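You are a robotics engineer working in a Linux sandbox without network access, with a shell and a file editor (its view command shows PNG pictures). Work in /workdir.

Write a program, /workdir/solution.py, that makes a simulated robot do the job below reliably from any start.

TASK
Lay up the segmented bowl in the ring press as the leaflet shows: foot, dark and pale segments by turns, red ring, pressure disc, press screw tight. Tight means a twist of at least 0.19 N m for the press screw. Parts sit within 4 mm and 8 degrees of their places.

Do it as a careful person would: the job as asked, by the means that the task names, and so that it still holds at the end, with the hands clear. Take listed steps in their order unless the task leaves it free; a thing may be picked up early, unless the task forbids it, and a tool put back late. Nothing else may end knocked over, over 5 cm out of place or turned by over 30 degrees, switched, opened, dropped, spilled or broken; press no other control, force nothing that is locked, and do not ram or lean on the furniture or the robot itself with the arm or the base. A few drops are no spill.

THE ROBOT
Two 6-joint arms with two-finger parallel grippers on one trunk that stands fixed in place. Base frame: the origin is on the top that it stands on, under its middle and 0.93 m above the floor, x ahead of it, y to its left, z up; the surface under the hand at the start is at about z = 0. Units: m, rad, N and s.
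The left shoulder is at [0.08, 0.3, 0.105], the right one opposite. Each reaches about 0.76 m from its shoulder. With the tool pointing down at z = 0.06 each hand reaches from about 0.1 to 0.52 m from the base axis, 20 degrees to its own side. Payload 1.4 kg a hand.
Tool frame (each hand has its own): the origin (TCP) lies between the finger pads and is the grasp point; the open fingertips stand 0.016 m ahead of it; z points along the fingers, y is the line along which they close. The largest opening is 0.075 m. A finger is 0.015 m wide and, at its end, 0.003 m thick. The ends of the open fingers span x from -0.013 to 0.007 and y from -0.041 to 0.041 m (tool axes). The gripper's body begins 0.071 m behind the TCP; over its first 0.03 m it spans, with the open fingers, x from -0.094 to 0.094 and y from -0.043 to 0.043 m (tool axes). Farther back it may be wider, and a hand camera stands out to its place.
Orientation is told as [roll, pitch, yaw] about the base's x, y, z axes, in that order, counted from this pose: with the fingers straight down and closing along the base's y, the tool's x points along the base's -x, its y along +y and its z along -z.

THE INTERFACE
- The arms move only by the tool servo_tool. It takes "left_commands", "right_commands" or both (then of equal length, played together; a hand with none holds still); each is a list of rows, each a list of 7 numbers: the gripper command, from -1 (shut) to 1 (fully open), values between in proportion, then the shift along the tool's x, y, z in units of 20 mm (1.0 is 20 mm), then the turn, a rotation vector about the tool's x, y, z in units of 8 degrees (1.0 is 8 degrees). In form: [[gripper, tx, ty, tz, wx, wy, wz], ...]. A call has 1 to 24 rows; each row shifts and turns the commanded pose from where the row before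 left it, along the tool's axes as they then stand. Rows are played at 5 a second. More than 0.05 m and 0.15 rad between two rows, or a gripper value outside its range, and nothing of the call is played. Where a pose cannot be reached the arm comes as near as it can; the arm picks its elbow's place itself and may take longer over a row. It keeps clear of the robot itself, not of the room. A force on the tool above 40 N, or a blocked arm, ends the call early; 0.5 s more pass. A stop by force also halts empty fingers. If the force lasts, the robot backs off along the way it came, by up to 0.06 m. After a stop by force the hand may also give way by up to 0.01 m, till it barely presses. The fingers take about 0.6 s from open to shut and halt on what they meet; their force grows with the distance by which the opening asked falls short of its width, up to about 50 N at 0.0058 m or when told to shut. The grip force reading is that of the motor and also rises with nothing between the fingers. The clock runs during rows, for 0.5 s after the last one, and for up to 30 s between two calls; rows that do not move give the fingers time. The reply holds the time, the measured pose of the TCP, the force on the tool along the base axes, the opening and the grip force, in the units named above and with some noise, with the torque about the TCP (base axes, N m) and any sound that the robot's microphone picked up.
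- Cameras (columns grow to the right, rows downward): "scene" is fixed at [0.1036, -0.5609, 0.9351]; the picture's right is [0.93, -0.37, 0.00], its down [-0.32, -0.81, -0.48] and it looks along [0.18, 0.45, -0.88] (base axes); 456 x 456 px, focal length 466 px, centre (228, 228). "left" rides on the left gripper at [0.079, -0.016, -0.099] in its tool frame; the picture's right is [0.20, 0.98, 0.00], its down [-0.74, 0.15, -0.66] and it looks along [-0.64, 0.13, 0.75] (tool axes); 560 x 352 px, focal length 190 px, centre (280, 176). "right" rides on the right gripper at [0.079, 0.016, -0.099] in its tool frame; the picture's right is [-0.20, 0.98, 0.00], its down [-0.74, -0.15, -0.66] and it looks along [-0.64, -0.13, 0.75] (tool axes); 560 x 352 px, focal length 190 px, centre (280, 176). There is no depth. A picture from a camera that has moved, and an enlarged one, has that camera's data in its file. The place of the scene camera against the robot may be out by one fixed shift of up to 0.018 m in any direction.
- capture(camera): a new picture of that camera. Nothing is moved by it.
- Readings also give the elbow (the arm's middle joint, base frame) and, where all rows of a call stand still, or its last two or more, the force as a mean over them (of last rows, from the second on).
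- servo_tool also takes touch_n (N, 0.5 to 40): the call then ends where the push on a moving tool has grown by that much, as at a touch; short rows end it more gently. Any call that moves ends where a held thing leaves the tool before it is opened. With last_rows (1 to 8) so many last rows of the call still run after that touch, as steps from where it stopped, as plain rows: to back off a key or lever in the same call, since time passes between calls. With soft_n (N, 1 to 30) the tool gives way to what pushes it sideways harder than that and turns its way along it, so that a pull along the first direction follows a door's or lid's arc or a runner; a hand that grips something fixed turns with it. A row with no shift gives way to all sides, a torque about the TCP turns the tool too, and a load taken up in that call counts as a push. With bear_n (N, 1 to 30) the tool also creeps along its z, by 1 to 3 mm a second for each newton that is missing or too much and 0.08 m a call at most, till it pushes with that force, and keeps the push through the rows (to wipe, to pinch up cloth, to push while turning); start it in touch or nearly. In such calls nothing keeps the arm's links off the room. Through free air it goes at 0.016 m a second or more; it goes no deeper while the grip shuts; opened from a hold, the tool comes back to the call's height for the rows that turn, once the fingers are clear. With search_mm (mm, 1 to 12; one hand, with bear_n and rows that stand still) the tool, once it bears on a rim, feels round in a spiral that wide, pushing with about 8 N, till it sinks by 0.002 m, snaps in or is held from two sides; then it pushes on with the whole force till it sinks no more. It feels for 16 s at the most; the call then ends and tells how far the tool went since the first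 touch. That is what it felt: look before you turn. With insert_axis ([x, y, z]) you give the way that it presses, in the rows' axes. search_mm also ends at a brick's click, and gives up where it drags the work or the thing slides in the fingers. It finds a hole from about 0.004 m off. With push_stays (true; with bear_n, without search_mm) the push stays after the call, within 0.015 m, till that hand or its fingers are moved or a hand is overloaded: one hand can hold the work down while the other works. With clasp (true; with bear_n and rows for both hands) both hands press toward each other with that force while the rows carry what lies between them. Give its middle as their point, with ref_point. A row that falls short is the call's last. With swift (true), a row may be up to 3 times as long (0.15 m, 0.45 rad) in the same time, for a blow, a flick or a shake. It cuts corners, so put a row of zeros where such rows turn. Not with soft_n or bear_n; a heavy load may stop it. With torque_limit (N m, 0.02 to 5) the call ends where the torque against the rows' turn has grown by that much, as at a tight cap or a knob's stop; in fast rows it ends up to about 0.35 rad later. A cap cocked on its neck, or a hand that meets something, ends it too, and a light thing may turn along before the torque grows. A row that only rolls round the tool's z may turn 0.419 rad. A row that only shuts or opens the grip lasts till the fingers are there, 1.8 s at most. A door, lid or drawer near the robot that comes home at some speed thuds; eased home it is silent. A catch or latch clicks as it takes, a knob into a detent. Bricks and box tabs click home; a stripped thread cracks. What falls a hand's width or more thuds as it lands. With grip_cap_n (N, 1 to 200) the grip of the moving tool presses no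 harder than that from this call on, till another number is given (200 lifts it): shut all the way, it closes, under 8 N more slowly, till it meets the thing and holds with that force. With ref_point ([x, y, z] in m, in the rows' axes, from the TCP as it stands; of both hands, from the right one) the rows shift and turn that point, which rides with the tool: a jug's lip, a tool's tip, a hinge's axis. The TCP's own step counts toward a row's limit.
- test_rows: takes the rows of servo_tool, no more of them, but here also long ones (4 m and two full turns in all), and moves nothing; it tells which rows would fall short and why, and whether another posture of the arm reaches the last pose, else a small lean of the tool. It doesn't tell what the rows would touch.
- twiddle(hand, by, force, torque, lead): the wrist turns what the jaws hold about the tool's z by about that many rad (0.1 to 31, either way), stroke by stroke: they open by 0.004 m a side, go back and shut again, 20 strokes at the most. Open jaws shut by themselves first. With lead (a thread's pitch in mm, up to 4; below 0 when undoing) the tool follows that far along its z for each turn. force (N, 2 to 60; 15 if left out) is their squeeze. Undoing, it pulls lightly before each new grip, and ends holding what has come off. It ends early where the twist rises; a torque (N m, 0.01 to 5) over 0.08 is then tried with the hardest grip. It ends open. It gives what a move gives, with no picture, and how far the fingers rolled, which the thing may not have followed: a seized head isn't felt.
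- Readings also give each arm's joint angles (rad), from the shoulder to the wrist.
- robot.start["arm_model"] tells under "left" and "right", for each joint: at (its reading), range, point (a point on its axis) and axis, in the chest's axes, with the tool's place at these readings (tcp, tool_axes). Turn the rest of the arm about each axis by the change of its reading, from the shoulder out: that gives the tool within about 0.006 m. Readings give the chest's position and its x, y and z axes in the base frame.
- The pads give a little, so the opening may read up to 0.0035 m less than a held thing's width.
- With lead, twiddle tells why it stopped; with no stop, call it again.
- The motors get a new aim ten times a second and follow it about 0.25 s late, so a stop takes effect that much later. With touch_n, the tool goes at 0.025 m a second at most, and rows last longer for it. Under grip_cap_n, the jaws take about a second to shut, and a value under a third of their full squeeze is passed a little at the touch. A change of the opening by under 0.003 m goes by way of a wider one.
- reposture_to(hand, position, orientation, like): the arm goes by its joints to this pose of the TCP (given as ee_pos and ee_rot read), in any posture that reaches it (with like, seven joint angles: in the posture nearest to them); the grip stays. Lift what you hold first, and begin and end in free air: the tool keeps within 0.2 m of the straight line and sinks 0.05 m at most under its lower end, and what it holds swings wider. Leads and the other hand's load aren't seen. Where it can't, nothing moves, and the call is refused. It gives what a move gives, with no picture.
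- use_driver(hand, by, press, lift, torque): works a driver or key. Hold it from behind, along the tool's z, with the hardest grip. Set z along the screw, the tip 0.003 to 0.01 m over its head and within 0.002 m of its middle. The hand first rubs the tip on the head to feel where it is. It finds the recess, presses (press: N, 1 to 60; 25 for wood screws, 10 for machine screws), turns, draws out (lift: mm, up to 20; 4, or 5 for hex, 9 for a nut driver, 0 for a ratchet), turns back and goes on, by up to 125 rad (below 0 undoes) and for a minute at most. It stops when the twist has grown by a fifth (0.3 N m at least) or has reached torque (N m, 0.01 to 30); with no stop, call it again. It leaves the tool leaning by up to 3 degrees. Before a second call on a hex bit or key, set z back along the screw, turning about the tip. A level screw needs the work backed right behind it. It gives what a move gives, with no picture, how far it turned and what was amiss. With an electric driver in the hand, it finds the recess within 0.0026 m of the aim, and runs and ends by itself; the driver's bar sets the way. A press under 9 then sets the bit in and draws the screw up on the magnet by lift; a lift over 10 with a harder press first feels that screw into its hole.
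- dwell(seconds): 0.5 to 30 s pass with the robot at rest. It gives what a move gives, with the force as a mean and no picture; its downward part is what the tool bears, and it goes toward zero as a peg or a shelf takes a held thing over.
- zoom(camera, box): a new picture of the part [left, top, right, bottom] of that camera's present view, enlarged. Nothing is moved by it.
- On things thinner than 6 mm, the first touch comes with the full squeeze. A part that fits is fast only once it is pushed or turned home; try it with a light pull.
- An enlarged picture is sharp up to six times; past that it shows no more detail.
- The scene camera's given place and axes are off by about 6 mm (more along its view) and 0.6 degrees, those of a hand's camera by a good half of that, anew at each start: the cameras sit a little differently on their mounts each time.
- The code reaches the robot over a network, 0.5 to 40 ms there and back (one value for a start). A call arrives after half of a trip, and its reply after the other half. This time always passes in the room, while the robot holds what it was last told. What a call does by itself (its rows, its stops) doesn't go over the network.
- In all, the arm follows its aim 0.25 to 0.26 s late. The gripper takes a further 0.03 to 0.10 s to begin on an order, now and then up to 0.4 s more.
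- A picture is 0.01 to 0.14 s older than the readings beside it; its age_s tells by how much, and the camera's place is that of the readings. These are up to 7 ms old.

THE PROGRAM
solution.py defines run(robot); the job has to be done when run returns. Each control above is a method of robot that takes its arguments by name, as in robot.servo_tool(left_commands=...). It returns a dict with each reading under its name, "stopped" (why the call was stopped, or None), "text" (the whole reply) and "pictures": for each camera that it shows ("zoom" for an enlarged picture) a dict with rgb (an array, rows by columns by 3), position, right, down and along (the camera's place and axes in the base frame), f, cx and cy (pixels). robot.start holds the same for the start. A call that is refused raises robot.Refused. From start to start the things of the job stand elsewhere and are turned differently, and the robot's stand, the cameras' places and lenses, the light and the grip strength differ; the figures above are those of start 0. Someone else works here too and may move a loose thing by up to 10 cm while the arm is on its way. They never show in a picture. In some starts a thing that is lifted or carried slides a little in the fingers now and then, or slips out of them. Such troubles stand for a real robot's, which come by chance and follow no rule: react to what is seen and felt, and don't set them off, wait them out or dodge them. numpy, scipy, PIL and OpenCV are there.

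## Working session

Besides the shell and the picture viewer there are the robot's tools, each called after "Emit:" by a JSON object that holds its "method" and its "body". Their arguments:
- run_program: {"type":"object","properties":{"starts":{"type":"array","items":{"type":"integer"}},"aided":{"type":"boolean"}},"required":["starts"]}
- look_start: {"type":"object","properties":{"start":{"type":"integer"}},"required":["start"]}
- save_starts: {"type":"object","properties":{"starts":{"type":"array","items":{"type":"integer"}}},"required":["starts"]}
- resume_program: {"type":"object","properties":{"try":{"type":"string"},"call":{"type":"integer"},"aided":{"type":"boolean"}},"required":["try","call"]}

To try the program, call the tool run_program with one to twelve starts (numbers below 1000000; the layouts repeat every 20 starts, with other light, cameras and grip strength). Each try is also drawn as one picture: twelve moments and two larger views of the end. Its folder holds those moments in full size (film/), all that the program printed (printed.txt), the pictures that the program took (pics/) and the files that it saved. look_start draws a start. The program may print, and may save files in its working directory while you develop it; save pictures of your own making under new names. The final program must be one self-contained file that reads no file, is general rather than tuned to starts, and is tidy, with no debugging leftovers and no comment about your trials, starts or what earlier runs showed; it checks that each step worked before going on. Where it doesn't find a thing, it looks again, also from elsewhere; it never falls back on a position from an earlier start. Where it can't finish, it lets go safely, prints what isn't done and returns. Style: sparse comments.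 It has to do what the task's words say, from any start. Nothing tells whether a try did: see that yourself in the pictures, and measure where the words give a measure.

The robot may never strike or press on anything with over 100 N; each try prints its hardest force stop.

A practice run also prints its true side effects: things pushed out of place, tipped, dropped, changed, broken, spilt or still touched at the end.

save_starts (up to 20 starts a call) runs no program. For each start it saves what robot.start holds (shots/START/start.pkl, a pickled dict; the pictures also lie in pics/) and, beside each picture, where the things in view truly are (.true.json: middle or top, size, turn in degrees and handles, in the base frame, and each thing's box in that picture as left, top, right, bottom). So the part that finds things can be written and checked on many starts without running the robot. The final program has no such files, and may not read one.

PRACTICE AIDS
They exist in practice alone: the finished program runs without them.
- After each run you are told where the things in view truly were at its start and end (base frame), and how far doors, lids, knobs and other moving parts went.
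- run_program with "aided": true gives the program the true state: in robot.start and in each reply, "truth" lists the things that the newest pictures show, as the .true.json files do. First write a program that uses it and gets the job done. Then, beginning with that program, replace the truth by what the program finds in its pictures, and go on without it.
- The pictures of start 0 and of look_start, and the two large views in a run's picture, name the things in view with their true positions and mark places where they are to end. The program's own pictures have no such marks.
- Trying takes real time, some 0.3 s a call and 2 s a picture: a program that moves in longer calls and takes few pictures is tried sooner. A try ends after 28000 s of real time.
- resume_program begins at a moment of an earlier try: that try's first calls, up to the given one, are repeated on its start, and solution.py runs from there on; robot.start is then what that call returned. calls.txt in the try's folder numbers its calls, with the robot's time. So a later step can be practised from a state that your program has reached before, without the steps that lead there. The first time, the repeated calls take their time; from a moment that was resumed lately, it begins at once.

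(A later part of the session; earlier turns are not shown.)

```bash
cd /workdir && cat src/a_geom.py src/b_vision.py
```

```text
"""Lays up a segmented bowl in the ring press, guided by the hand cameras."""
import collections
import contextlib
import functools
import itertools
import math

import cv2
import numpy as np
from scipy.spatial import ConvexHull
from scipy.spatial.transform import Rotation

DEG = math.pi / 180
UP = np.array([0.0, 0.0, 1.0])
TOOL_DOWN = np.diag([-1.0, 1.0, -1.0])


# ---------------------------------------------------------------- poses

def rot(vec):
    return cv2.Rodrigues(np.asarray(vec, float))[0]


def rotvec(R):
    return Rotation.from_matrix(R[:3, :3]).as_rotvec()


def pose(pos=(0, 0, 0), R=None):
    T = np.eye(4)
    T[:3, 3] = pos
    if R is not None:
        T[:3, :3] = R
    return T


def turn(x=0.0, y=0.0, z=0.0):
    return pose(R=rot((x, y, z)))


def shift(x=0.0, y=0.0, z=0.0):
    return pose((x, y, z))


def inv(T):
    return pose(-T[:3, :3].T @ T[:3, 3], T[:3, :3].T)


def apply(T, points):
    return np.asarray(points, float) @ T[:3, :3].T + T[:3, 3]


def unit(v):
    v = np.asarray(v, float)
    return v / (np.linalg.norm(v, axis=-1, keepdims=True) + 1e-12)


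def norm(v):
    return float(np.linalg.norm(v))


def wrap(angle, period=2 * math.pi):
    return (angle + period / 2) % period - period / 2


def yaw_of(T):
    return math.atan2(T[1, 0] - T[0, 1], T[0, 0] + T[1, 1])


def tilt_of(T):
    return math.acos(min(1.0, abs(T[2, 2])))


def blend(A, B, s):
    return pose(A[:3, 3] + s * (B[:3, 3] - A[:3, 3]), A[:3, :3] @ rot(s * rotvec(inv(A) @ B)))


# ---------------------------------------------------------------- kinematics

class Chain:
    """Closed-form kinematics of one arm, measured from the robot's arm model.

    Joints: swing, shoulder, elbow, wrist pitch, wrist lean, roll.
    """

    def __init__(self, model, chest):
        keep = [0, 1, 3, 4, 5, 6]
        at = np.array(model["at"])[keep]
        point = np.array(model["point"])[keep] + chest
        axis = np.array(model["axis"])[keep]
        self.low, self.high = np.array(model["range"])[keep].T
        self.side = -np.sign(axis[0, 2])
        self.base = np.array([point[0, 0], point[0, 1], point[1, 2]])
        self.offset = norm(point[1, :2] - point[0, :2])
        self.upper, self.fore = norm(point[2] - point[1]), norm(point[3] - point[2])
        self.bend = math.asin((point[3, 2] - point[2, 2]) / self.fore) + at[1] + at[2]
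        wrist = point[5] + axis[5] * ((point[4] - point[5]) @ axis[5])
        self.neck = norm(wrist - point[3])
        self.tool = np.array(model["tool_axes"]) @ (np.array(model["tcp"]) + chest - wrist)

    def frames(self, q):
        """Tool pose, with a point on and the direction of each joint's axis."""
        Z = rot((0, 0, -self.side * q[0]))
        out, across = Z[:, 0], Z[:, 1]
        shoulder = self.base + self.offset * out
        elbow = shoulder + self.upper * (math.sin(q[1]) * out + math.cos(q[1]) * UP)
        rise = self.bend - q[1] - q[2]
        knuckle = elbow + self.fore * (math.cos(rise) * out + math.sin(rise) * UP)
        P = Z @ rot((0, q[1] + q[2] + q[3] - math.pi, 0))
        wrist = knuckle - self.neck * P[:, 2]
        L = P @ rot((self.side * (q[4] - math.pi / 2), 0, 0))
        R = L @ rot((0, 0, self.side * q[5])) @ TOOL_DOWN
        points = np.array([self.base, shoulder, elbow, knuckle, wrist, wrist])
        axes = np.array([-self.side * UP, across, across, across, self.side * P[:, 0], self.side * L[:, 2]])
        return pose(wrist + R @ self.tool, R), points, axes

    def forward(self, q):
        return self.frames(q)[0]

    def inverse(self, T):
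        """Joint angles for a tool pose (joint limits not applied), or None."""
        wrist = T[:3, 3] - T[:3, :3] @ self.tool - self.base
        swing = math.atan2(wrist[1], wrist[0])
        M = rot((0, 0, -swing)) @ T[:3, :3] @ TOOL_DOWN
        pitch = math.atan2(M[0, 2], M[2, 2])
        lean = -math.asin(max(-1.0, min(1.0, M[1, 2])))
        roll = math.atan2(M[1, 0], M[1, 1])
        r = math.hypot(wrist[0], wrist[1]) - self.offset + self.neck * math.sin(pitch)
        h = wrist[2] + self.neck * math.cos(pitch)
        span = math.hypot(r, h)
        c = (self.upper ** 2 + span ** 2 - self.fore ** 2) / (2 * self.upper * span)
        if abs(c) > 0.995:
            return None
        a = math.atan2(h, r) + math.acos(c)
        rise = math.atan2(h - self.upper * math.sin(a), r - self.upper * math.cos(a))
        shoulder = math.pi / 2 - a
        elbow = self.bend - shoulder - rise
        return np.array([-self.side * swing, shoulder, elbow, pitch + math.pi - shoulder - elbow,
                         math.pi / 2 + self.side * lean, self.side * roll])

    def margin(self, q):
        """Distance in rad to the nearest joint limit."""
        return -1.0 if q is None else float(min((q - self.low).min(), (self.high - q).min()))
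# ---------------------------------------------------------------- pictures

# Colours are (log R/G, log G/B) after white balance. Per material: hue, its
# spread (degrees), and the range of saturation.
MATERIALS = {
    "maple": (64, 7, 0.18, 0.36),
    "walnut": (36, 6, 0.24, 0.38),
    "foot": (43, 5, 0.44, 0.70),
    "red": (22, 6, 0.52, 1.20),
    "hub": (53, 4, 0.30, 0.58),
    "pale": (56, 5, 0.09, 0.17),
    "fence": (-139, 14, 0.26, 1.20),
}
MAT_COLOUR = np.array([-0.07, 0.056], np.float32)


def chroma(rgb):
    light = np.log(rgb + np.float32(14))
    return light[..., :2] - light[..., 1:]


def likeness(colour, material):
    hue, spread, low, high = MATERIALS[material]
    c, s = math.cos(hue * DEG), math.sin(hue * DEG)
    along = np.maximum(c * colour[..., 0] + s * colour[..., 1], 1e-3)
    across = (c * colour[..., 1] - s * colour[..., 0]) / (along * spread * DEG + 0.006)
    beyond = np.log(along / np.clip(along, low, high)) / 0.13
    return np.exp(-0.5 * (across ** 2 + beyond ** 2))


def colour_cast(rgb):
    """The camera's colour cast, told by the green mat; None if too little of it shows."""
    small = cv2.resize(rgb, None, fx=0.25, fy=0.25, interpolation=cv2.INTER_AREA).astype(np.float32)
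    colour = chroma(small)[(small[..., 1] > 70) & (small[..., 1] < 190)]
    centre = MAT_COLOUR
    for radius in (0.07, 0.045, 0.03):
        near = colour[np.linalg.norm(colour - centre, axis=1) < radius]
        if len(near) < 200:
            return None
        centre = np.median(near, axis=0)
    return centre - MAT_COLOUR


class View:
    """A picture with the pose of its camera."""

    def __init__(self, picture, camera, cast):
        self.rgb = cv2.GaussianBlur(picture["rgb"].astype(np.float32), (0, 0), 0.7)
        self.size = np.array(self.rgb.shape[1::-1])
        self.f = picture["f"]
        self.centre = np.array([picture["cx"] - 0.5, picture["cy"] - 0.5])
        self.camera = camera
        self.cast = cast
        self.hand = []
        self.masks = {}

    def pixels(self, local):
        return local[..., :2] * (self.f / np.maximum(local[..., 2:], 1e-3)) + self.centre

    def project(self, points):
        return self.pixels(apply(inv(self.camera), points))

    def on_plane(self, pixels, z):
        flat = (np.asarray(pixels, float) - self.centre) / self.f
        rays = np.concatenate([flat, np.ones_like(flat[..., :1])], axis=-1) @ self.camera[:3, :3].T
        reach = (z - self.camera[2, 3]) / np.minimum(rays[..., 2:], -1e-3)
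        return self.camera[:3, 3] + rays * reach

    def inside(self, pixels, border=2):
        return ((pixels > border) & (pixels < self.size - 1 - border)).all(axis=-1)

    def sample(self, pixels):
        pixels = pixels.astype(np.float32)
        return cv2.remap(self.rgb, pixels[..., 0], pixels[..., 1], cv2.INTER_LINEAR,
                         borderMode=cv2.BORDER_REPLICATE)

    def outline(self, items, grow=0):
        """Mask of the pixels that the (shape, pose) pairs cover."""
        mask = np.zeros(self.size[::-1], np.uint8)
        for shape, T in items:
            for hull in shape.hulls:
                local = apply(inv(self.camera) @ T, hull)
                if local[:, 2].min() > 0.005:
                    pixels = np.clip(self.pixels(local), -5000, 5000).round().astype(np.int32)
                    cv2.fillConvexPoly(mask, cv2.convexHull(pixels), 1)
        kernel = np.ones((2 * abs(grow) + 1,) * 2)
        return (cv2.dilate(mask, kernel) if grow > 0 else cv2.erode(mask, kernel)) > 0

    def mask(self, material):
        if material not in self.masks:
            mask = (self.likeness(self.rgb, material) > 0.3).astype(np.uint8)
            self.masks[material] = cv2.medianBlur(mask, 3) > 0
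        return self.masks[material]

    def likeness(self, rgb, material):
        colour = chroma(rgb) - self.cast
        if material == "black":
            grey = np.exp(-0.5 * (colour ** 2).sum(axis=-1) / 0.06 ** 2)
            return grey * np.clip((105 - rgb[..., 1]) / 25, 0, 1)
        if material == "mat":
            return np.exp(-0.5 * ((colour - MAT_COLOUR) ** 2).sum(axis=-1) / 0.04 ** 2)
        return likeness(colour, material)


def camera_of(picture):
    axes = np.array([picture["right"], picture["down"], picture["along"]], float).T
    return pose(picture["position"], Rotation.from_matrix(axes).as_matrix())


# ---------------------------------------------------------------- shapes

def ngon(apothem, sides, phase=0.0):
    angle = phase + (np.arange(sides) + 0.5) * 2 * math.pi / sides
    return apothem / math.cos(math.pi / sides) * np.c_[np.cos(angle), np.sin(angle)]


FAR = 0.03


def slab(outline, z0, z1):
    return np.array([(*p, z) for p in outline for z in (z0, z1)])


def box(*ranges):
    return np.array(list(itertools.product(*ranges)), float)


class Shape:
    """The edges of a thing that show in pictures, and the convex solids that hide what is behind it."""

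    def __init__(self, material=None, step=0.002):
        self.material = material
        self.step = step
        self.samples = np.zeros((0, 14))
        self.solids, self.hulls = [], []
        self.corners = np.zeros((0, 3))

    def edge(self, a, b, face1, face2, smooth=False, tinted=True):
        """An edge between two faces; a smooth one shows only as outline."""
        a, b = np.array(a, float), np.array(b, float)
        count = max(1, round(norm(b - a) / self.step))
        points = a + np.outer((np.arange(count) + 0.5) / count, b - a)
        rest = np.r_[unit(b - a), unit(face1), unit(face2), smooth, tinted]
        self.samples = np.vstack([self.samples, np.c_[points, np.tile(rest, (count, 1))]])

    def loop(self, outline, z, facing=1, outward=1, tinted=True):
        for a, b in zip(outline, np.roll(outline, -1, axis=0)):
            side = outward * np.array([b[1] - a[1], a[0] - b[0], 0])
            self.edge((*a, z), (*b, z), side, facing * UP, tinted=tinted)

    def solid(self, corners):
        planes = np.unique(ConvexHull(corners).equations.round(6), axis=0)
        self.solids.append(planes)
        self.hulls.append(corners)
        self.corners = np.vstack([self.corners, corners])
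        return self

    def prism(self, outline, z0, z1, smooth=False, top=True, bottom=True, walls=True, tinted=True):
        if top:
            self.loop(outline, z1, 1, tinted=tinted)
        if bottom:
            self.loop(outline, z0, -1, tinted=tinted)
        along = np.roll(outline, -1, axis=0) - outline
        faces = np.c_[along[:, 1], -along[:, 0], 0 * along[:, 0]]
        if walls:
            for i, p in enumerate(outline):
                self.edge((*p, z0), (*p, z1), faces[i - 1], faces[i], smooth, tinted)
        self.solid(slab(outline[::max(1, len(outline) // 12)], z0, z1))
        return self

    def skin(self):
        """Points along the edges of the solids."""
        points = [self.corners]
        for hull in self.hulls:
            for i, j in {tuple(sorted(pair)) for face in ConvexHull(hull).simplices for pair in zip(face, face[[1, 2, 0]])}:
                count = int(norm(hull[i] - hull[j]) / 0.009)
                points.append(np.linspace(hull[i], hull[j], count + 2)[1:-1])
        points = np.vstack(points)
        return points[np.unique((points / 0.003).round(), axis=0, return_index=True)[1]]

    def distance(self, points):
        """Least distance of the points (in the shape's frame) from the solids; negative inside."""
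        low, high = self.corners.min(axis=0) - FAR, self.corners.max(axis=0) + FAR
        points = points[((points > low) & (points < high)).all(axis=1)]
        if not len(points):
            return FAR
        return min((points @ planes[:, :3].T + planes[:, 3]).max(axis=1).min() for planes in self.solids)

    def hides(self, eye, points, grow):
        """Which of the points (in the shape's frame) are hidden from the eye."""
        hidden = np.zeros(len(points), bool)
        for planes in self.solids:
            at_eye = planes[:, :3] @ eye + planes[:, 3] - grow
            at_point = points @ planes[:, :3].T + planes[:, 3] - grow
            cross = at_eye / (at_eye - at_point + 1e-12)
            enter = np.where(at_eye > 0, np.where(at_point > 0, 2, cross), 0).max(axis=1)
            leave = np.where((at_eye <= 0) & (at_point > 0), cross, 1).min(axis=1)
            hidden |= enter < leave
        return hidden


def hidden_by(view, points, others, grow=0.0007):
    """Which points are hidden by the hand or by other (shape, pose) pairs."""
    hidden = np.zeros(len(points), bool)
    for shape, T in [*view.hand, *others]:
        back = inv(T)
        hidden |= shape.hides(apply(back, view.camera[:3, 3]), apply(back, points), grow)
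    return hidden


class Edges:
    """The edges found in a picture near those that a shape at a given pose would show."""

    def __init__(self, view, shape, T, others, reach):
        eye = apply(inv(T), view.camera[:3, 3])
        rows = shape.samples
        sight = unit(eye - rows[:, :3])
        facing = np.c_[(sight * rows[:, 6:9]).sum(1), (sight * rows[:, 9:12]).sum(1)]
        outline = (facing > 0).sum(1) == 1
        crease = (facing > 0.13).all(1) & (rows[:, 12] == 0)
        to_camera = inv(view.camera) @ T
        local = apply(to_camera, rows[:, :3])
        keep = (outline | crease) & view.inside(view.pixels(local), 4) & (local[:, 2] > 0.02)
        keep[keep] = ~hidden_by(view, apply(T, rows[keep, :3]), others)
        if len(shape.solids) > 1:
            keep[keep] = ~shape.hides(eye, rows[keep, :3], -0.0004)
        rows, local, outline = rows[keep], local[keep], outline[keep]
        self.count = len(rows)
        if self.count < 8:
            self.count = 0
            return
        self.points, self.outline, self.reach = rows[:, :3], outline, reach
        self.pixels = view.pixels(local)
        R = to_camera[:3, :3]
        tangent = unit(view.pixels(local + 1e-4 * rows[:, 3:6] @ R.T) - self.pixels)
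        outward = view.pixels(local + 1e-4 * (rows[:, 6:9] + rows[:, 9:12]) @ R.T) - self.pixels
        normal = tangent[:, ::-1] * (1, -1)
        self.normal = normal * np.where((normal * outward).sum(1) < 0, -1, 1)[:, None]
        pull = np.c_[self.normal, -(self.normal * local[:, :2]).sum(1) / local[:, 2]] * view.f / local[:, 2:]
        pull = pull @ R
        self.slope = np.c_[pull, np.cross(self.points, pull)]

        steps = np.arange(-reach - 3, reach + 4)
        line = self.pixels[:, None] + steps[None, :, None] * self.normal[:, None]
        profile = sum(view.sample(line + k * tangent[:, None]) for k in (-1.5, 0, 1.5)) / 3
        contrast = np.linalg.norm(profile[:, 2:] - profile[:, :-2], axis=2)
        before, here, after = contrast[:, 1:-3], contrast[:, 2:-2], contrast[:, 3:-1]
        relative = here / (profile[:, 3:-3].mean(2) + 40)
        self.weight = np.where((here > before) & (here >= after), relative ** 2 / (relative ** 2 + 0.07 ** 2), 0)
        self.offset = steps[3:-3] + np.clip(0.5 * (after - before) / (2 * here - before - after + 1e-6), -0.5, 0.5)
        if shape.material:
            like = view.likeness(profile, shape.material) ** 0.3
            inner, outer = np.maximum(like[:, :-6], like[:, 1:-5]), like[:, 6:]
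            fits = np.where(outline[:, None], inner * (1 - 0.35 * outer), 0.7 * np.minimum(inner, outer))
            self.weight = self.weight * np.where(rows[:, 13:] > 0, 0.12 + 0.88 * fits, 0.8)

    def support(self, shifts, width):
        """Each sample's best evidence near the given shift, and where that lies."""
        near = self.weight * np.exp(-0.5 * ((self.offset - shifts[:, None]) / width) ** 2)
        best = near.argmax(axis=1)
        index = np.arange(self.count)
        return near[index, best], self.offset[index, best]

    def search(self, mean, root, tries=1500):
        """The pose change, drawn from the prior, that puts most samples on edges."""
        table = cv2.GaussianBlur(cv2.dilate(self.weight.astype(np.float32), np.ones((1, 3))), (5, 1), 1.0)
        table = np.pad(table, ((0, 0), (1, 1)))
        some = np.arange(0, self.count, max(1, self.count // 90))
        gain = (self.slope[some] @ root).astype(np.float32)
        start = (self.slope[some] @ mean + self.reach + 1.5).astype(np.float32)
        rng = np.random.default_rng(0)
        draws = rng.standard_normal((tries, 6), np.float32)
        draws[0] = 0
        for spread in (0.4, 0.15, None):
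            cell = np.clip(draws @ gain.T + start, 0, table.shape[1] - 1).astype(int)
            score = table[some, cell].mean(axis=1) - 0.002 * (draws ** 2).sum(axis=1)
            best = draws[np.argsort(-score)[:12]]
            if spread:
                draws = np.repeat(best, tries // 24, axis=0)
                draws = np.vstack([best, draws + spread * rng.standard_normal(draws.shape, np.float32)])
        return mean + root @ best[0]


def twist_of(T):
    return np.r_[T[:3, 3], rotvec(T)]


def from_twist(twist):
    return pose(twist[:3], rot(twist[3:]))


def spread(shifts, turns, axes=np.eye(3)):
    """Root of a pose covariance: deviations along (mm) and about (degrees) the given axes."""
    root = np.zeros((6, 6))
    root[:3, :3] = axes * (np.ones(3) * shifts * 1e-3)
    root[3:, 3:] = axes * (np.ones(3) * turns * DEG)
    return root


class Fit:
    """Pose of a shape in a picture, from a guess with a spread (in the shape's frame).

    `score` is the mean evidence of the edge samples, `cover` the share of them that lie on an edge.
    """

    def __init__(self, view, shape, guess, root, others=(), reaches=(12, 5, 3), start=None):
        self.T = guess if start is None else start
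        self.score = self.cover = 0.0
        self.count = 0
        self.covariance = root @ root.T
        prior = np.linalg.inv(self.covariance)
        for stage, reach in enumerate(reaches):
            edges = Edges(view, shape, self.T, others, reach)
            if not edges.count:
                self.score = self.cover = self.count = 0
                return
            home = twist_of(inv(self.T) @ guess)
            step = np.zeros(6)
            if reach > 6:
                step = edges.search(home if stage == 0 and start is None else step, root / (1 + 2 * stage))
            gain = min(1.0, 120 / edges.count) * 2.0
            for width in (2.0, 1.4, 1.0, 0.8) if reach > 3 else (1.0, 0.8, 0.7):
                weight, target = edges.support(edges.slope @ step, width)
                weighted = edges.slope.T * (weight * gain)
                information = weighted @ edges.slope + prior
                step = np.linalg.solve(information, weighted @ target + prior @ home)
            self.T = self.T @ from_twist(step)
        weight, _ = edges.support(edges.slope @ step, 0.9)
        self.score, self.cover, self.count = float(weight.mean()), float((weight > 0.15).mean()), edges.count
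        self.covariance = np.linalg.inv(information)
```

```bash
cd /workdir && cat src/c_things.py src/d_arm.py
```

```text
# ---------------------------------------------------------------- the things

MAT_TOP = 0.012
PRESS_TOP = 0.042
COURSE = 0.025
FOOT_THICK = 0.012
SPIGOT, PLATE, HUB = 0.007, 0.009, 0.018
BUSH = 0.0048
SCREW_NECK, SCREW_TIP = 0.0194, 0.1005
TIP = 0.0143
OPEN = 0.075


def press_shape():
    """Origin in the middle of the base's top, x toward a flat of the fence."""
    shape = Shape("fence", 0.003)
    shape.prism(ngon(0.09156, 32, 0.096), -0.018, 0, bottom=False, walls=False, tinted=False)
    inner, crest, outer = ngon(0.0625, 8), ngon(0.064, 8), ngon(0.0698, 8)
    shape.loop(outer, 0.0068)
    for i in range(8):
        out = np.r_[unit(outer[i] + outer[i - 1]), 0]
        for line, z, faces in ((outer, 0, (out, -UP)), (inner, 0, (-out, -UP)),
                               (inner, 0.005, (-out, UP - out)), (crest, 0.0068, (UP, UP - out))):
            shape.edge((*line[i - 1], z), (*line[i], z), *faces)
        shape.solid(np.array([(*line[j], z) for j in (i - 1, i) for line, z in
                              ((inner, 0), (inner, 0.005), (crest, 0.0068), (outer, 0.0068), (outer, 0))]))
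        pin = unit(outer[i]) * 0.0784
        shape.prism(ngon(0.004, 16) + pin, 0, 0.030, smooth=True, top=False, bottom=False, tinted=False)
        shape.loop(ngon(0.0035, 8) + pin, 0.0312, tinted=False)
    shape.prism(ngon(0.0089, 16), 0, BUSH, smooth=True, tinted=False)
    shape.loop(ngon(0.00535, 16), BUSH, outward=-1, tinted=False)
    return shape


def segment_shape(material, inner, outer):
    """Origin in the middle, y outward. The edges are eased a little."""
    half = (outer - inner) / 2 - 0.00016
    short, long = (apothem * math.tan(22.5 * DEG) - 0.0004 for apothem in (inner, outer))
    outline = np.array([(-short, -half), (short, -half), (long, half), (-long, half)])
    return Shape(material).prism(outline, 0.00035 - COURSE / 2, COURSE / 2 - 0.00035)


def bored_shape(material, outline, height, bore):
    shape = Shape(material).prism(outline, -height / 2, height / 2)
    shape.loop(ngon(bore, 16), height / 2, outward=-1, tinted=False)
    return shape


def disc_shape():
    """Origin in the middle of the hub."""
    shape = Shape("hub", 0.003).prism(ngon(0.0199, 24), -HUB / 2, HUB / 2, smooth=True)
    shape.loop(ngon(0.00534, 12), HUB / 2, outward=-1, tinted=False)
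    shape.step = 0.005
    shape.prism(ngon(0.068, 48), -HUB / 2 - PLATE, -HUB / 2, walls=False, tinted=False)
    return shape.solid(slab(ngon(0.02, 8), -HUB / 2 - PLATE - SPIGOT, -HUB / 2 - PLATE))


def screw_shape():
    """Origin in the middle of the knob, z from the tip to the knob, x toward a lobe."""
    angle = np.arange(72) * 5 * DEG
    radius = 0.0225 + 0.002 * np.cos(6 * angle)
    shape = Shape("black").prism(radius[:, None] * np.c_[np.cos(angle), np.sin(angle)], -0.0072, 0.0072, smooth=True)
    shape.prism(ngon(0.0115, 16), -SCREW_NECK, -0.0072, smooth=True, top=False)
    shape.step = 0.003
    shape.prism(ngon(0.0047, 16), 0.003 - SCREW_TIP, -SCREW_NECK, smooth=True, top=False, bottom=False, tinted=False)
    shape.loop(ngon(0.0027, 16), -SCREW_TIP, -1, tinted=False)
    return shape


@functools.cache
def hand_shape(gap_mm):
    """Fingers, gripper body, wrist and camera in the tool frame."""
    shape = Shape("black", 0.0015)
    sections = [(TIP, -0.0064, 0.0061, 0.0026), (-0.0153, -0.0275, 0.0083, 0.0062),
                (-0.040, -0.045, 0.0094, 0.0154), (-0.071, -0.067, 0.011, 0.034)]
    for side in (1, -1):
        pad, out = np.array([0, side * gap_mm / 2000, 0]), np.array([0.0, side, 0])
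        rings = [box((back, front), (0, side * thick), (z,)) + pad for z, back, front, thick in sections]
        for low, high in zip(rings, rings[1:]):
            shape.solid(np.vstack([low, high]))
        shape.edge(rings[0][2], rings[0][0], -out, UP)
        shape.edge(rings[0][0], pad + (-0.0379, 0, -0.03), -out, (-0.8, 0, 0.6))
        shape.edge(rings[0][3], rings[1][3], (1, 0, 0), out + 0.3 * UP)
        shape.edge(rings[1][3], rings[2][3], (1, 0, 0), out + (-0.3, 0, 0.8))
    return shape


@functools.cache
def hand_bulk(gap_mm):
    shape = Shape()
    for hull in hand_shape(gap_mm).hulls:
        shape.solid(hull)
    shape.solid(np.vstack([box((-0.045, 0.009), (-gap_mm / 2000 - 0.012, gap_mm / 2000 + 0.012), (-0.032,)),
                           box((-0.096, 0.011), (-0.046, 0.046), (-0.064, -0.101))]))
    shape.solid(box((-0.09, 0.0), (-0.048, 0.048), (-0.22, -0.101)))
    shape.solid(np.vstack([box((0.064, 0.1), (-0.034, 0.034), (-0.122, -0.082)), box((0,), (-0.02, 0.02), (-0.14, -0.11))]))
    return shape


def grip_from_above(top, depth, yaw, pitch):
    """Tool pose whose fingers reach `depth` below the height `top`, centred on the z axis."""
    R = rot((0, 0, yaw)) @ rot((0, -pitch, 0)) @ TOOL_DOWN
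    front = np.array([(0.0061, 0, TIP), (0.0083, 0, -0.0153)]) @ R.T
    back = np.array([(-0.0064, 0, TIP), (-0.0379, 0, -0.03)]) @ R.T
    level = min(front[0, 2], back[0, 2]) + depth
    middle = sum(a + (b - a) * (level - a[2]) / (b[2] - a[2]) for a, b in (front, back)) / 2
    return pose(top * UP - middle, R)


class Grip:
    """A way to hold a part: the tool's pose G in the part's frame, the width held, and how awkward it is.

    The hand comes to it turned by `slant`, to which the part gives way. A grip that is not `final` serves
    only to set the part down elsewhere, turned like one of `rests` if it is meant to fall over.
    """

    def __init__(self, G, width, cost, final=True, rests=(), slant=0.0):
        self.G, self.width, self.cost, self.final, self.rests = G, width, cost, final, rests
        self.way_in = G @ shift(z=0.007) @ turn(x=slant) @ shift(z=-0.007)


def grips_from_above(top, depth, width, yaws, pitches):
    return [Grip(grip_from_above(top, depth, yaw * DEG, pitch * DEG), width, ((pitch - 8) / 22) ** 2)
            for yaw in yaws for pitch in pitches]


def grips_on_edge(shape, slants):
    """Grips across a segment that stands on a side, to lean it until it falls flat."""
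    grips = []
    for way, slant in itertools.product((0, 180, 112.5, -112.5), slants):
        stand = turn(z=-way * DEG) @ turn(x=90 * DEG)
        top = (shape.corners @ stand[:3, 2]).max()
        rests = [(turn(x=lean * DEG) @ inv(stand))[:3, :3] for lean in (52, -52)]
        for grip in grips_from_above(top, 0.022 if way % 180 else 0.014, COURSE, (0, 180), range(-16, 49, 16)):
            grips.append(Grip(stand @ grip.G, COURSE, grip.cost + abs(slant) / 7, False, rests, slant * DEG))
    return grips


def spare_grips(shape):
    """Grips for a segment in an awkward spot: slanted ones, and those between a mitre and the corner opposite."""
    grips = grips_on_edge(shape, (-14, 14))
    for yaw in (0, 180, 67.5, -67.5, 112.5, -112.5):
        corners = shape.corners @ rot(UP * yaw * DEG)
        low, high = corners[corners[:, 1].argmin()], corners[corners[:, 1].argmax()]
        along = 0.0 if yaw % 180 == 0 else min(low[0], high[0], key=abs)
        middle = turn(z=yaw * DEG) @ shift(along, (low[1] + high[1]) / 2)
        plain = grips_from_above(COURSE / 2, 0.014, high[1] - low[1], (0,), range(-28, 57, 12))
        for grip, slant in itertools.product(plain, (0, -14, 14)):
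            cost = grip.cost + 0.5 * (yaw % 180 != 0) + abs(slant) / 7
            grips.append(Grip(middle @ grip.G, grip.width, cost, False, slant=slant * DEG))
    return grips


class Kind:
    """A kind of part: its shape, the ways it may lie and the ways to hold it.

    `lying` lists rotations from upright with the height of what the part then rests on.
    """

    def __init__(self, name, shape, count, period, lying, grips=(), spares=(), two_sided=False):
        self.name, self.shape, self.count, self.period = name, shape, count, period * DEG
        self.grips, self.spares, self.two_sided = list(grips), list(spares), two_sided
        self.body = Shape().solid(shape.hulls[0])
        self.rotations = np.array([R for R, _ in lying])
        self.heights = np.array([ground - (shape.corners @ R[2]).min() for R, ground in lying])
        self.tilts = np.arccos(np.clip(self.rotations[:, 2, 2], -1, 1))
        self.rests = [np.eye(3)]
        self.lift = self.rise = 0.03


def headings(R, ground, span, step):
    return [(rot((0, 0, yaw * DEG)) @ R, ground) for yaw in range(0, span, step)]


def flat_or_tilted(period):
    lying = headings(np.eye(3), MAT_TOP, period, 15)
    for tilt, way in itertools.product((18, 36), range(0, period, 45)):
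        axis = np.array([math.cos(way * DEG), math.sin(way * DEG), 0])
        lying += headings(rot(axis * tilt * DEG), 0.002, 360, 15)
    return lying


def segment_kind(name, count, inner, outer, depth):
    lying = flat_or_tilted(360)
    for way in (0, 112.5):
        lying += headings(rot((-90 * DEG, 0, 0)) @ rot((0, 0, way * DEG)), MAT_TOP / 2, 360, 15)
    shape = segment_shape(name, inner, outer)
    grips = grips_from_above(COURSE / 2, depth, outer - inner, (0, 180), range(-32, 41, 8))
    return Kind(name, shape, count, 360, lying, grips + grips_on_edge(shape, (0,)), spare_grips(shape), two_sided=True)


def knob_grip(yaw, pitch):
    return turn(z=yaw) @ turn(y=-pitch) @ pose(R=TOOL_DOWN) @ shift(0.005, 0, 0.002)


def screw_kind():
    shape = screw_shape()
    lying = headings(np.eye(3), MAT_TOP + 0.001, 60, 15)
    rests = [rot((0, 79 * DEG, 0)) @ rot((0, 0, roll * DEG)) for roll in range(0, 360, 30)]
    for R in rests[:2]:
        lying += headings(R, MAT_TOP, 360, 15)
    grips = []
    for yaw, pitch in itertools.product(range(0, 360, 15), (32, 40, 48, 56, 70, 85)):
        askew = abs(wrap(yaw, 60)) / 30
        cost = ((pitch - 38) / 16) ** 2 + askew
        grips.append(Grip(knob_grip(yaw * DEG, pitch * DEG), 0.045 + 0.004 * askew, cost, pitch < 60))
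    kind = Kind("screw", shape, 1, 15, lying, grips)
    kind.rests, kind.lift, kind.rise = rests[1::2], 0.065, 0.1
    return kind


PRESS = press_shape()
# Round the press: the leaflet behind it and the clutter at both ends of the table.
KEEP_OUT = [Shape().solid(np.array([(x, y, z) for y in (-0.25, 0.25) for x, z in
                                    ((0.225, -0.05), (0.29, 0.2), (0.33, 0.2), (0.33, -0.05))]))]
KEEP_OUT += [Shape().solid(box((-0.25, 0.25), (0.6 * side, 0.63 * side), (-0.05, 0.2))) for side in (1, -1)]
STANDS = [Shape().solid(box((-0.08, 0.04), (-0.06, 0.06), (0, 0.4)))]
STANDS += [Shape().solid(slab(ngon(0.03, 8) + (0.08, 0.3 * side), 0, 0.13)) for side in (1, -1)]
WALNUT = segment_kind("walnut", 4, 0.029, 0.062, 0.009)
MAPLE = segment_kind("maple", 4, 0.029, 0.062, 0.009)
RED = segment_kind("red", 8, 0.042, 0.074, 0.012)
FOOT = Kind("foot", bored_shape("foot", ngon(0.0284, 8), FOOT_THICK - 0.0004, 0.0093), 1, 45, flat_or_tilted(45),
            grips_from_above(FOOT_THICK / 2, 0.009, 0.057, range(0, 360, 45), range(-24, 33, 8)), two_sided=True)
DISC = Kind("disc", disc_shape(), 1, 15, [(np.eye(3), MAT_TOP)],
            grips_from_above(HUB / 2, 0.013, 0.040, range(0, 360, 15), range(-8, 41, 8)))
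BLOCK = Kind("block", bored_shape("maple", ngon(0.0198, 4), 0.0496, 0.0055), 1, 90,
             headings(np.eye(3), MAT_TOP, 90, 15))
SCREW = screw_kind()
KINDS = [FOOT, WALNUT, MAPLE, RED, DISC, BLOCK, SCREW]
# ---------------------------------------------------------------- an arm

FRICTION = np.array([0.17, 0.38, 0.40, 0.30, 0.24, 0.23]) * DEG
ERROR_SPREAD = np.r_[[2 * DEG] * 6, 0.025, 0.025, 0.008, [0.7 * DEG] * 3, [0.001] * 3, [0.4 * DEG] * 3]


class Trouble(Exception):
    """A step did not work out and has to be planned anew."""


class Arm:
    """One arm with its camera. Poses are true ones: the readings are corrected by an error model
    (joint zeros, stand and tool) that is fitted to sightings of the press."""

    def __init__(self, robot, side):
        self.robot, self.side = robot, side
        self.sign = 1 if side == "left" else -1
        self.chain = Chain(robot.start["arm_model"][side], np.array(robot.start["chest position"]))
        self.read(robot.start)
        self.aim, self.sag_known = self.q.copy(), False
        self.opening = self.gap
        self.lens = inv(self.chain.forward(self.q)) @ camera_of(robot.start["pictures"][side])
        self.mount = self.lens
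        self.mounts, self.casts, self.sightings = [], [], []
        self.set_error(np.zeros(18))
        self.held = None
        self.hold = self.width = self.way = self.origin = None

    def read(self, reply):
        R = Rotation.from_euler("xyz", reply[self.side + "_ee_rot"]).as_matrix() @ TOOL_DOWN
        self.take_pose(pose(reply[self.side + "_ee_pos"], R), np.delete(reply[self.side + "_joint angles"], 2))
        self.gap, self.torque = reply[self.side + "_finger_gap"], reply[self.side + "_torque"]
        self.force = reply[self.side + "_ft_force"]  # dev

    def take_pose(self, T, near):
        q = self.chain.inverse(T)
        self.q = near if q is None else near + wrap(q - near)

    def set_error(self, error):
        self.error = error
        self.stand = pose(self.chain.base) @ from_twist(error[6:12]) @ pose(-self.chain.base)
        self.flange = from_twist(error[12:])
        self.local = np.eye(4)

    def forward(self, q):
        return self.local @ self.stand @ self.chain.forward(q + self.error[:6]) @ self.flange

    def inverse(self, T):
        q = self.chain.inverse(inv(self.local @ self.stand) @ T @ inv(self.flange))
        return None if q is None else q - self.error[:6]

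    def margin(self, T):
        return self.chain.margin(self.inverse(T))

    def eased(self, T, margin=2 * DEG):
        """The pose, leaned outward as little as it takes to be in reach, and that lean."""
        across = unit(np.cross(T[:3, 3] - self.chain.base, UP))
        for lean in np.r_[0:12, 12:60:3] * DEG:
            leaned = pose(T[:3, 3], rot(across * lean) @ T[:3, :3])
            if self.margin(leaned) > margin:
                return leaned, lean
        return T, math.pi

    @property
    def tool(self):
        return self.forward(self.q)

    def calibrate(self, press, seen, covariance):
        """Takes in a sighting of the press (its pose in the camera's frame)."""
        noise = spread(0.4, 0.15)
        sighting = (self.q.copy(), press, seen, np.linalg.inv(covariance + noise @ noise))
        self.sightings = self.sightings[:10] + self.sightings[10:][-30:] + [sighting]
        for _ in range(2):
            self.set_error(self.error + self.error_step())
        self.local = press @ inv(self.tool @ self.mount @ seen)

    def error_step(self):
        matrix = np.diag(ERROR_SPREAD ** -2.0)
        vector = -self.error / ERROR_SPREAD ** 2
        for q, press, seen, weight in self.sightings:
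            T, points, axes = self.chain.frames(q + self.error[:6])
            found = T @ self.flange @ self.mount @ seen
            slope = np.zeros((18, 6))
            slope[:6] = np.c_[np.cross(axes, found[:3, 3] - points), axes]
            for first, frame in ((6, pose(self.chain.base)), (12, T)):
                ways = frame[:3, :3].T
                slope[first:first + 3, :3] = ways
                slope[first + 3:first + 6] = np.c_[np.cross(ways, found[:3, 3] - frame[:3, 3]), ways]
            slope = (slope.reshape(36, 3) @ found[:3, :3]).reshape(18, 6)
            miss = twist_of(inv(self.stand @ found) @ press)
            weight = weight / (1 + miss @ weight @ miss / 60)
            matrix += slope @ weight @ slope.T
            vector += slope @ weight @ miss
        return np.linalg.solve(matrix, vector)

    def look(self, at=None, zoom=3.0):
        """A picture of the hand camera, enlarged on the given points if that helps."""
        picture = None
        if at is not None:
            frame = self.robot.start["pictures"][self.side]
            full = np.array(frame["rgb"].shape[1::-1])
            local = apply(inv(self.tool @ self.mount), at)
            pixels = np.clip(local[:, :2] / np.maximum(local[:, 2:], 0.01) * frame["f"] + full / 2, 0, full)
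            share = max(((np.ptp(pixels, axis=0) + 24) / full).max(), 1 / zoom)
            if share < 0.9:
                size = np.array([35, 22]) * math.ceil(share * 16)
                corner = np.clip((pixels.min(0) + pixels.max(0) - size) / 2, 0, full - size).astype(int)
                edges = [int(v) for v in (*corner, *(corner + size))]
                picture = self.robot.zoom(camera=self.side, box=edges)["pictures"]["zoom"]
        if picture is None:
            picture = self.robot.capture(camera=self.side)["pictures"][self.side]
        self.take_pose(camera_of(picture) @ inv(self.lens), self.q)
        cast = colour_cast(picture["rgb"])
        if cast is not None:
            self.casts = self.casts[-8:] + [cast]
        cast = np.median(self.casts, axis=0) if self.casts else np.zeros(2, np.float32)
        view = View(picture, self.tool @ self.mount, cast)
        view.hand = [(hand_shape(round(self.gap * 1000)), self.tool)]
        view.number = self.robot.count + 1  # dev
        return view

    def find_fingers(self, view):
        """Measures where the camera sits on the gripper, from the outline of the open fingers."""
        (shape, tool), = view.hand
        view.hand = []
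        fit = Fit(view, shape, view.camera @ inv(self.lens), spread(3, 0.3))
        if fit.cover > 0.5:
            self.mounts.append(twist_of(inv(self.lens) @ inv(fit.T) @ view.camera))
            self.mount = self.lens @ from_twist(np.median(self.mounts, axis=0))
        view.camera = tool @ self.mount
        view.hand = [(shape, tool)]

    def rows(self, aims):
        poses = [self.chain.forward(q) for q in (self.aim, *aims)]
        steps = np.array([twist_of(inv(a) @ b) for a, b in zip(poses, poses[1:])])
        return np.c_[np.full(len(steps), self.opening / OPEN * 2 - 1), steps[:, :3] / 0.02, steps[:, 3:] / (8 * DEG)]

    def clears_body(self, T):
        """Whether the robot's own body leaves room for the tool at a pose, with a little to spare."""
        inward = np.r_[self.chain.base[:2] - T[:2, 3], 0]
        if norm(inward) > 0.2 and norm(T[:2, 3]) > 0.22:
            return True
        q = self.inverse(pose(0.003 * unit(inward)) @ T)
        if q is None:
            return False
        rows = self.rows(np.linspace(self.aim, q, 9)[1:])
        text = self.robot.test_rows(**{self.side + "_commands": rows.tolist()})["text"]
        return "8 (row" not in text or "other arm" in text

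    def play(self, aims, **options):
        """Sends the joint aims as rows. Returns why the motion was stopped, or None."""
        longest = np.array([2.4, 1.04]) * (3 if options.get("swift") else 1)
        counts = np.ceil(np.linalg.norm(self.rows(aims)[:, 1:].reshape(-1, 2, 3), axis=2) / longest + 1e-9).max(axis=1)
        aims = [q for a, b, count in zip([self.aim, *aims], aims, counts)
                for q in np.linspace(a, b, int(count + (count > 1)) + 1)[1:]]
        for first in range(0, len(aims), 24):
            rows = self.rows(aims[first:first + 24])
            reply = self.robot.servo_tool(**{self.side + "_commands": rows.tolist()}, **options)
            self.read(reply)
            stopped = reply["stopped"] or ("out of reach" if "out of reach" in reply["text"] else None)
            if stopped:
                note("stopped", self.side, stopped[:70], [str(reply[k])[:120] for k in reply if "reach" in k])  # dev
                self.aim, self.sag_known = self.q.copy(), False
                return stopped
            self.aim = aims[first:first + 24][-1]
        return None

    def follow(self, path, learn=0.25 * DEG, **options):
        """Moves through joint positions, aiming past each by what friction holds the joints back.

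        What the joints still miss at the end is taken, by up to `learn`, as sag and allowed for from then on.
        """
        path = np.array(path)
        steps = np.diff(path, axis=0, prepend=[self.q])
        ahead, aims = np.zeros(6), []
        for q, step in zip(path, steps):
            ahead = np.clip(ahead + step / (0.15 * DEG), -1, 1)
            aims.append(q + FRICTION * ahead)
        stopped = self.play(aims, **options)
        if learn and not stopped:
            miss = path[-1] - self.q
            self.aim = self.aim - (np.clip(0.4 * miss, -learn, learn) if self.sag_known else 0.8 * miss)
            self.sag_known = True
        return stopped

    def line(self, T, step=0.015, **options):
        """Moves the tool in a straight line, by at most `step` a row."""
        start = self.tool
        way = twist_of(inv(start) @ T)
        count = max(1, math.ceil(max(norm(way[:3]), norm(way[3:]) * 0.15) / step))
        path = [self.inverse(blend(start, T, (i + 1) / count)) for i in range(count)]
        if min(self.chain.margin(q) for q in path) < 0:
            raise Trouble("out of reach")
        return self.follow(path, **options)

    def settle(self, T, within, tries=4):
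        """Corrects the tool's pose until it is within the given distances (along its own axes)."""
        for _ in range(tries):
            miss = twist_of(inv(T) @ self.tool)
            if (abs(miss[:3]) < within).all() and norm(miss[3:]) < 1.0 * DEG:
                return
            self.line(T, 0.004)

    def swing(self, corners, step=0.06):
        """Moves through free air by way of the given joint positions, easing in and out."""
        corners = np.array([self.q, *corners])
        lengths = []
        for a, b in zip(corners, corners[1:]):
            poses = [self.chain.forward(a + (b - a) * s) for s in np.linspace(0, 1, 5)]
            ways = np.array([twist_of(inv(u) @ v) for u, v in zip(poses, poses[1:])])
            lengths.append(4 * (np.linalg.norm(ways.reshape(-1, 2, 3), axis=2) / (step, 4 * step)).max() + 1e-6)
        marks = np.r_[0, np.cumsum(lengths)]
        count = math.ceil(marks[-1]) + 1
        speed = np.r_[0.5, np.ones(max(0, count - 2)), 0.5]
        along = np.cumsum(speed) / speed.sum() * marks[-1]
        path = np.array([np.interp(along, marks, joint) for joint in corners.T]).T
        if self.follow(path, 1.5 * DEG, swift=True) or abs(self.q - path[-1]).max() > 4 * DEG:
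            self.relax()
            raise Trouble("the way is blocked")

    def relax(self):
        """Takes back what the aim lies beyond the place where the arm is."""
        self.play(np.linspace(self.aim, self.q, 2 + int(abs(self.aim - self.q).max() / (3 * DEG)))[1:])

    def grip(self, opening):
        self.opening = min(opening, OPEN)
        self.play([self.aim])

    @property
    def has_lost_hold(self):
        return self.gap < self.width - 0.009

    def let_go(self, opening):
        """Eases off, so that the hand does not spring away, and opens."""
        self.held.T, self.held = self.tool @ self.hold, None
        self.play([self.q + np.clip(self.aim - self.q, -FRICTION, FRICTION)])
        self.grip(opening)
```

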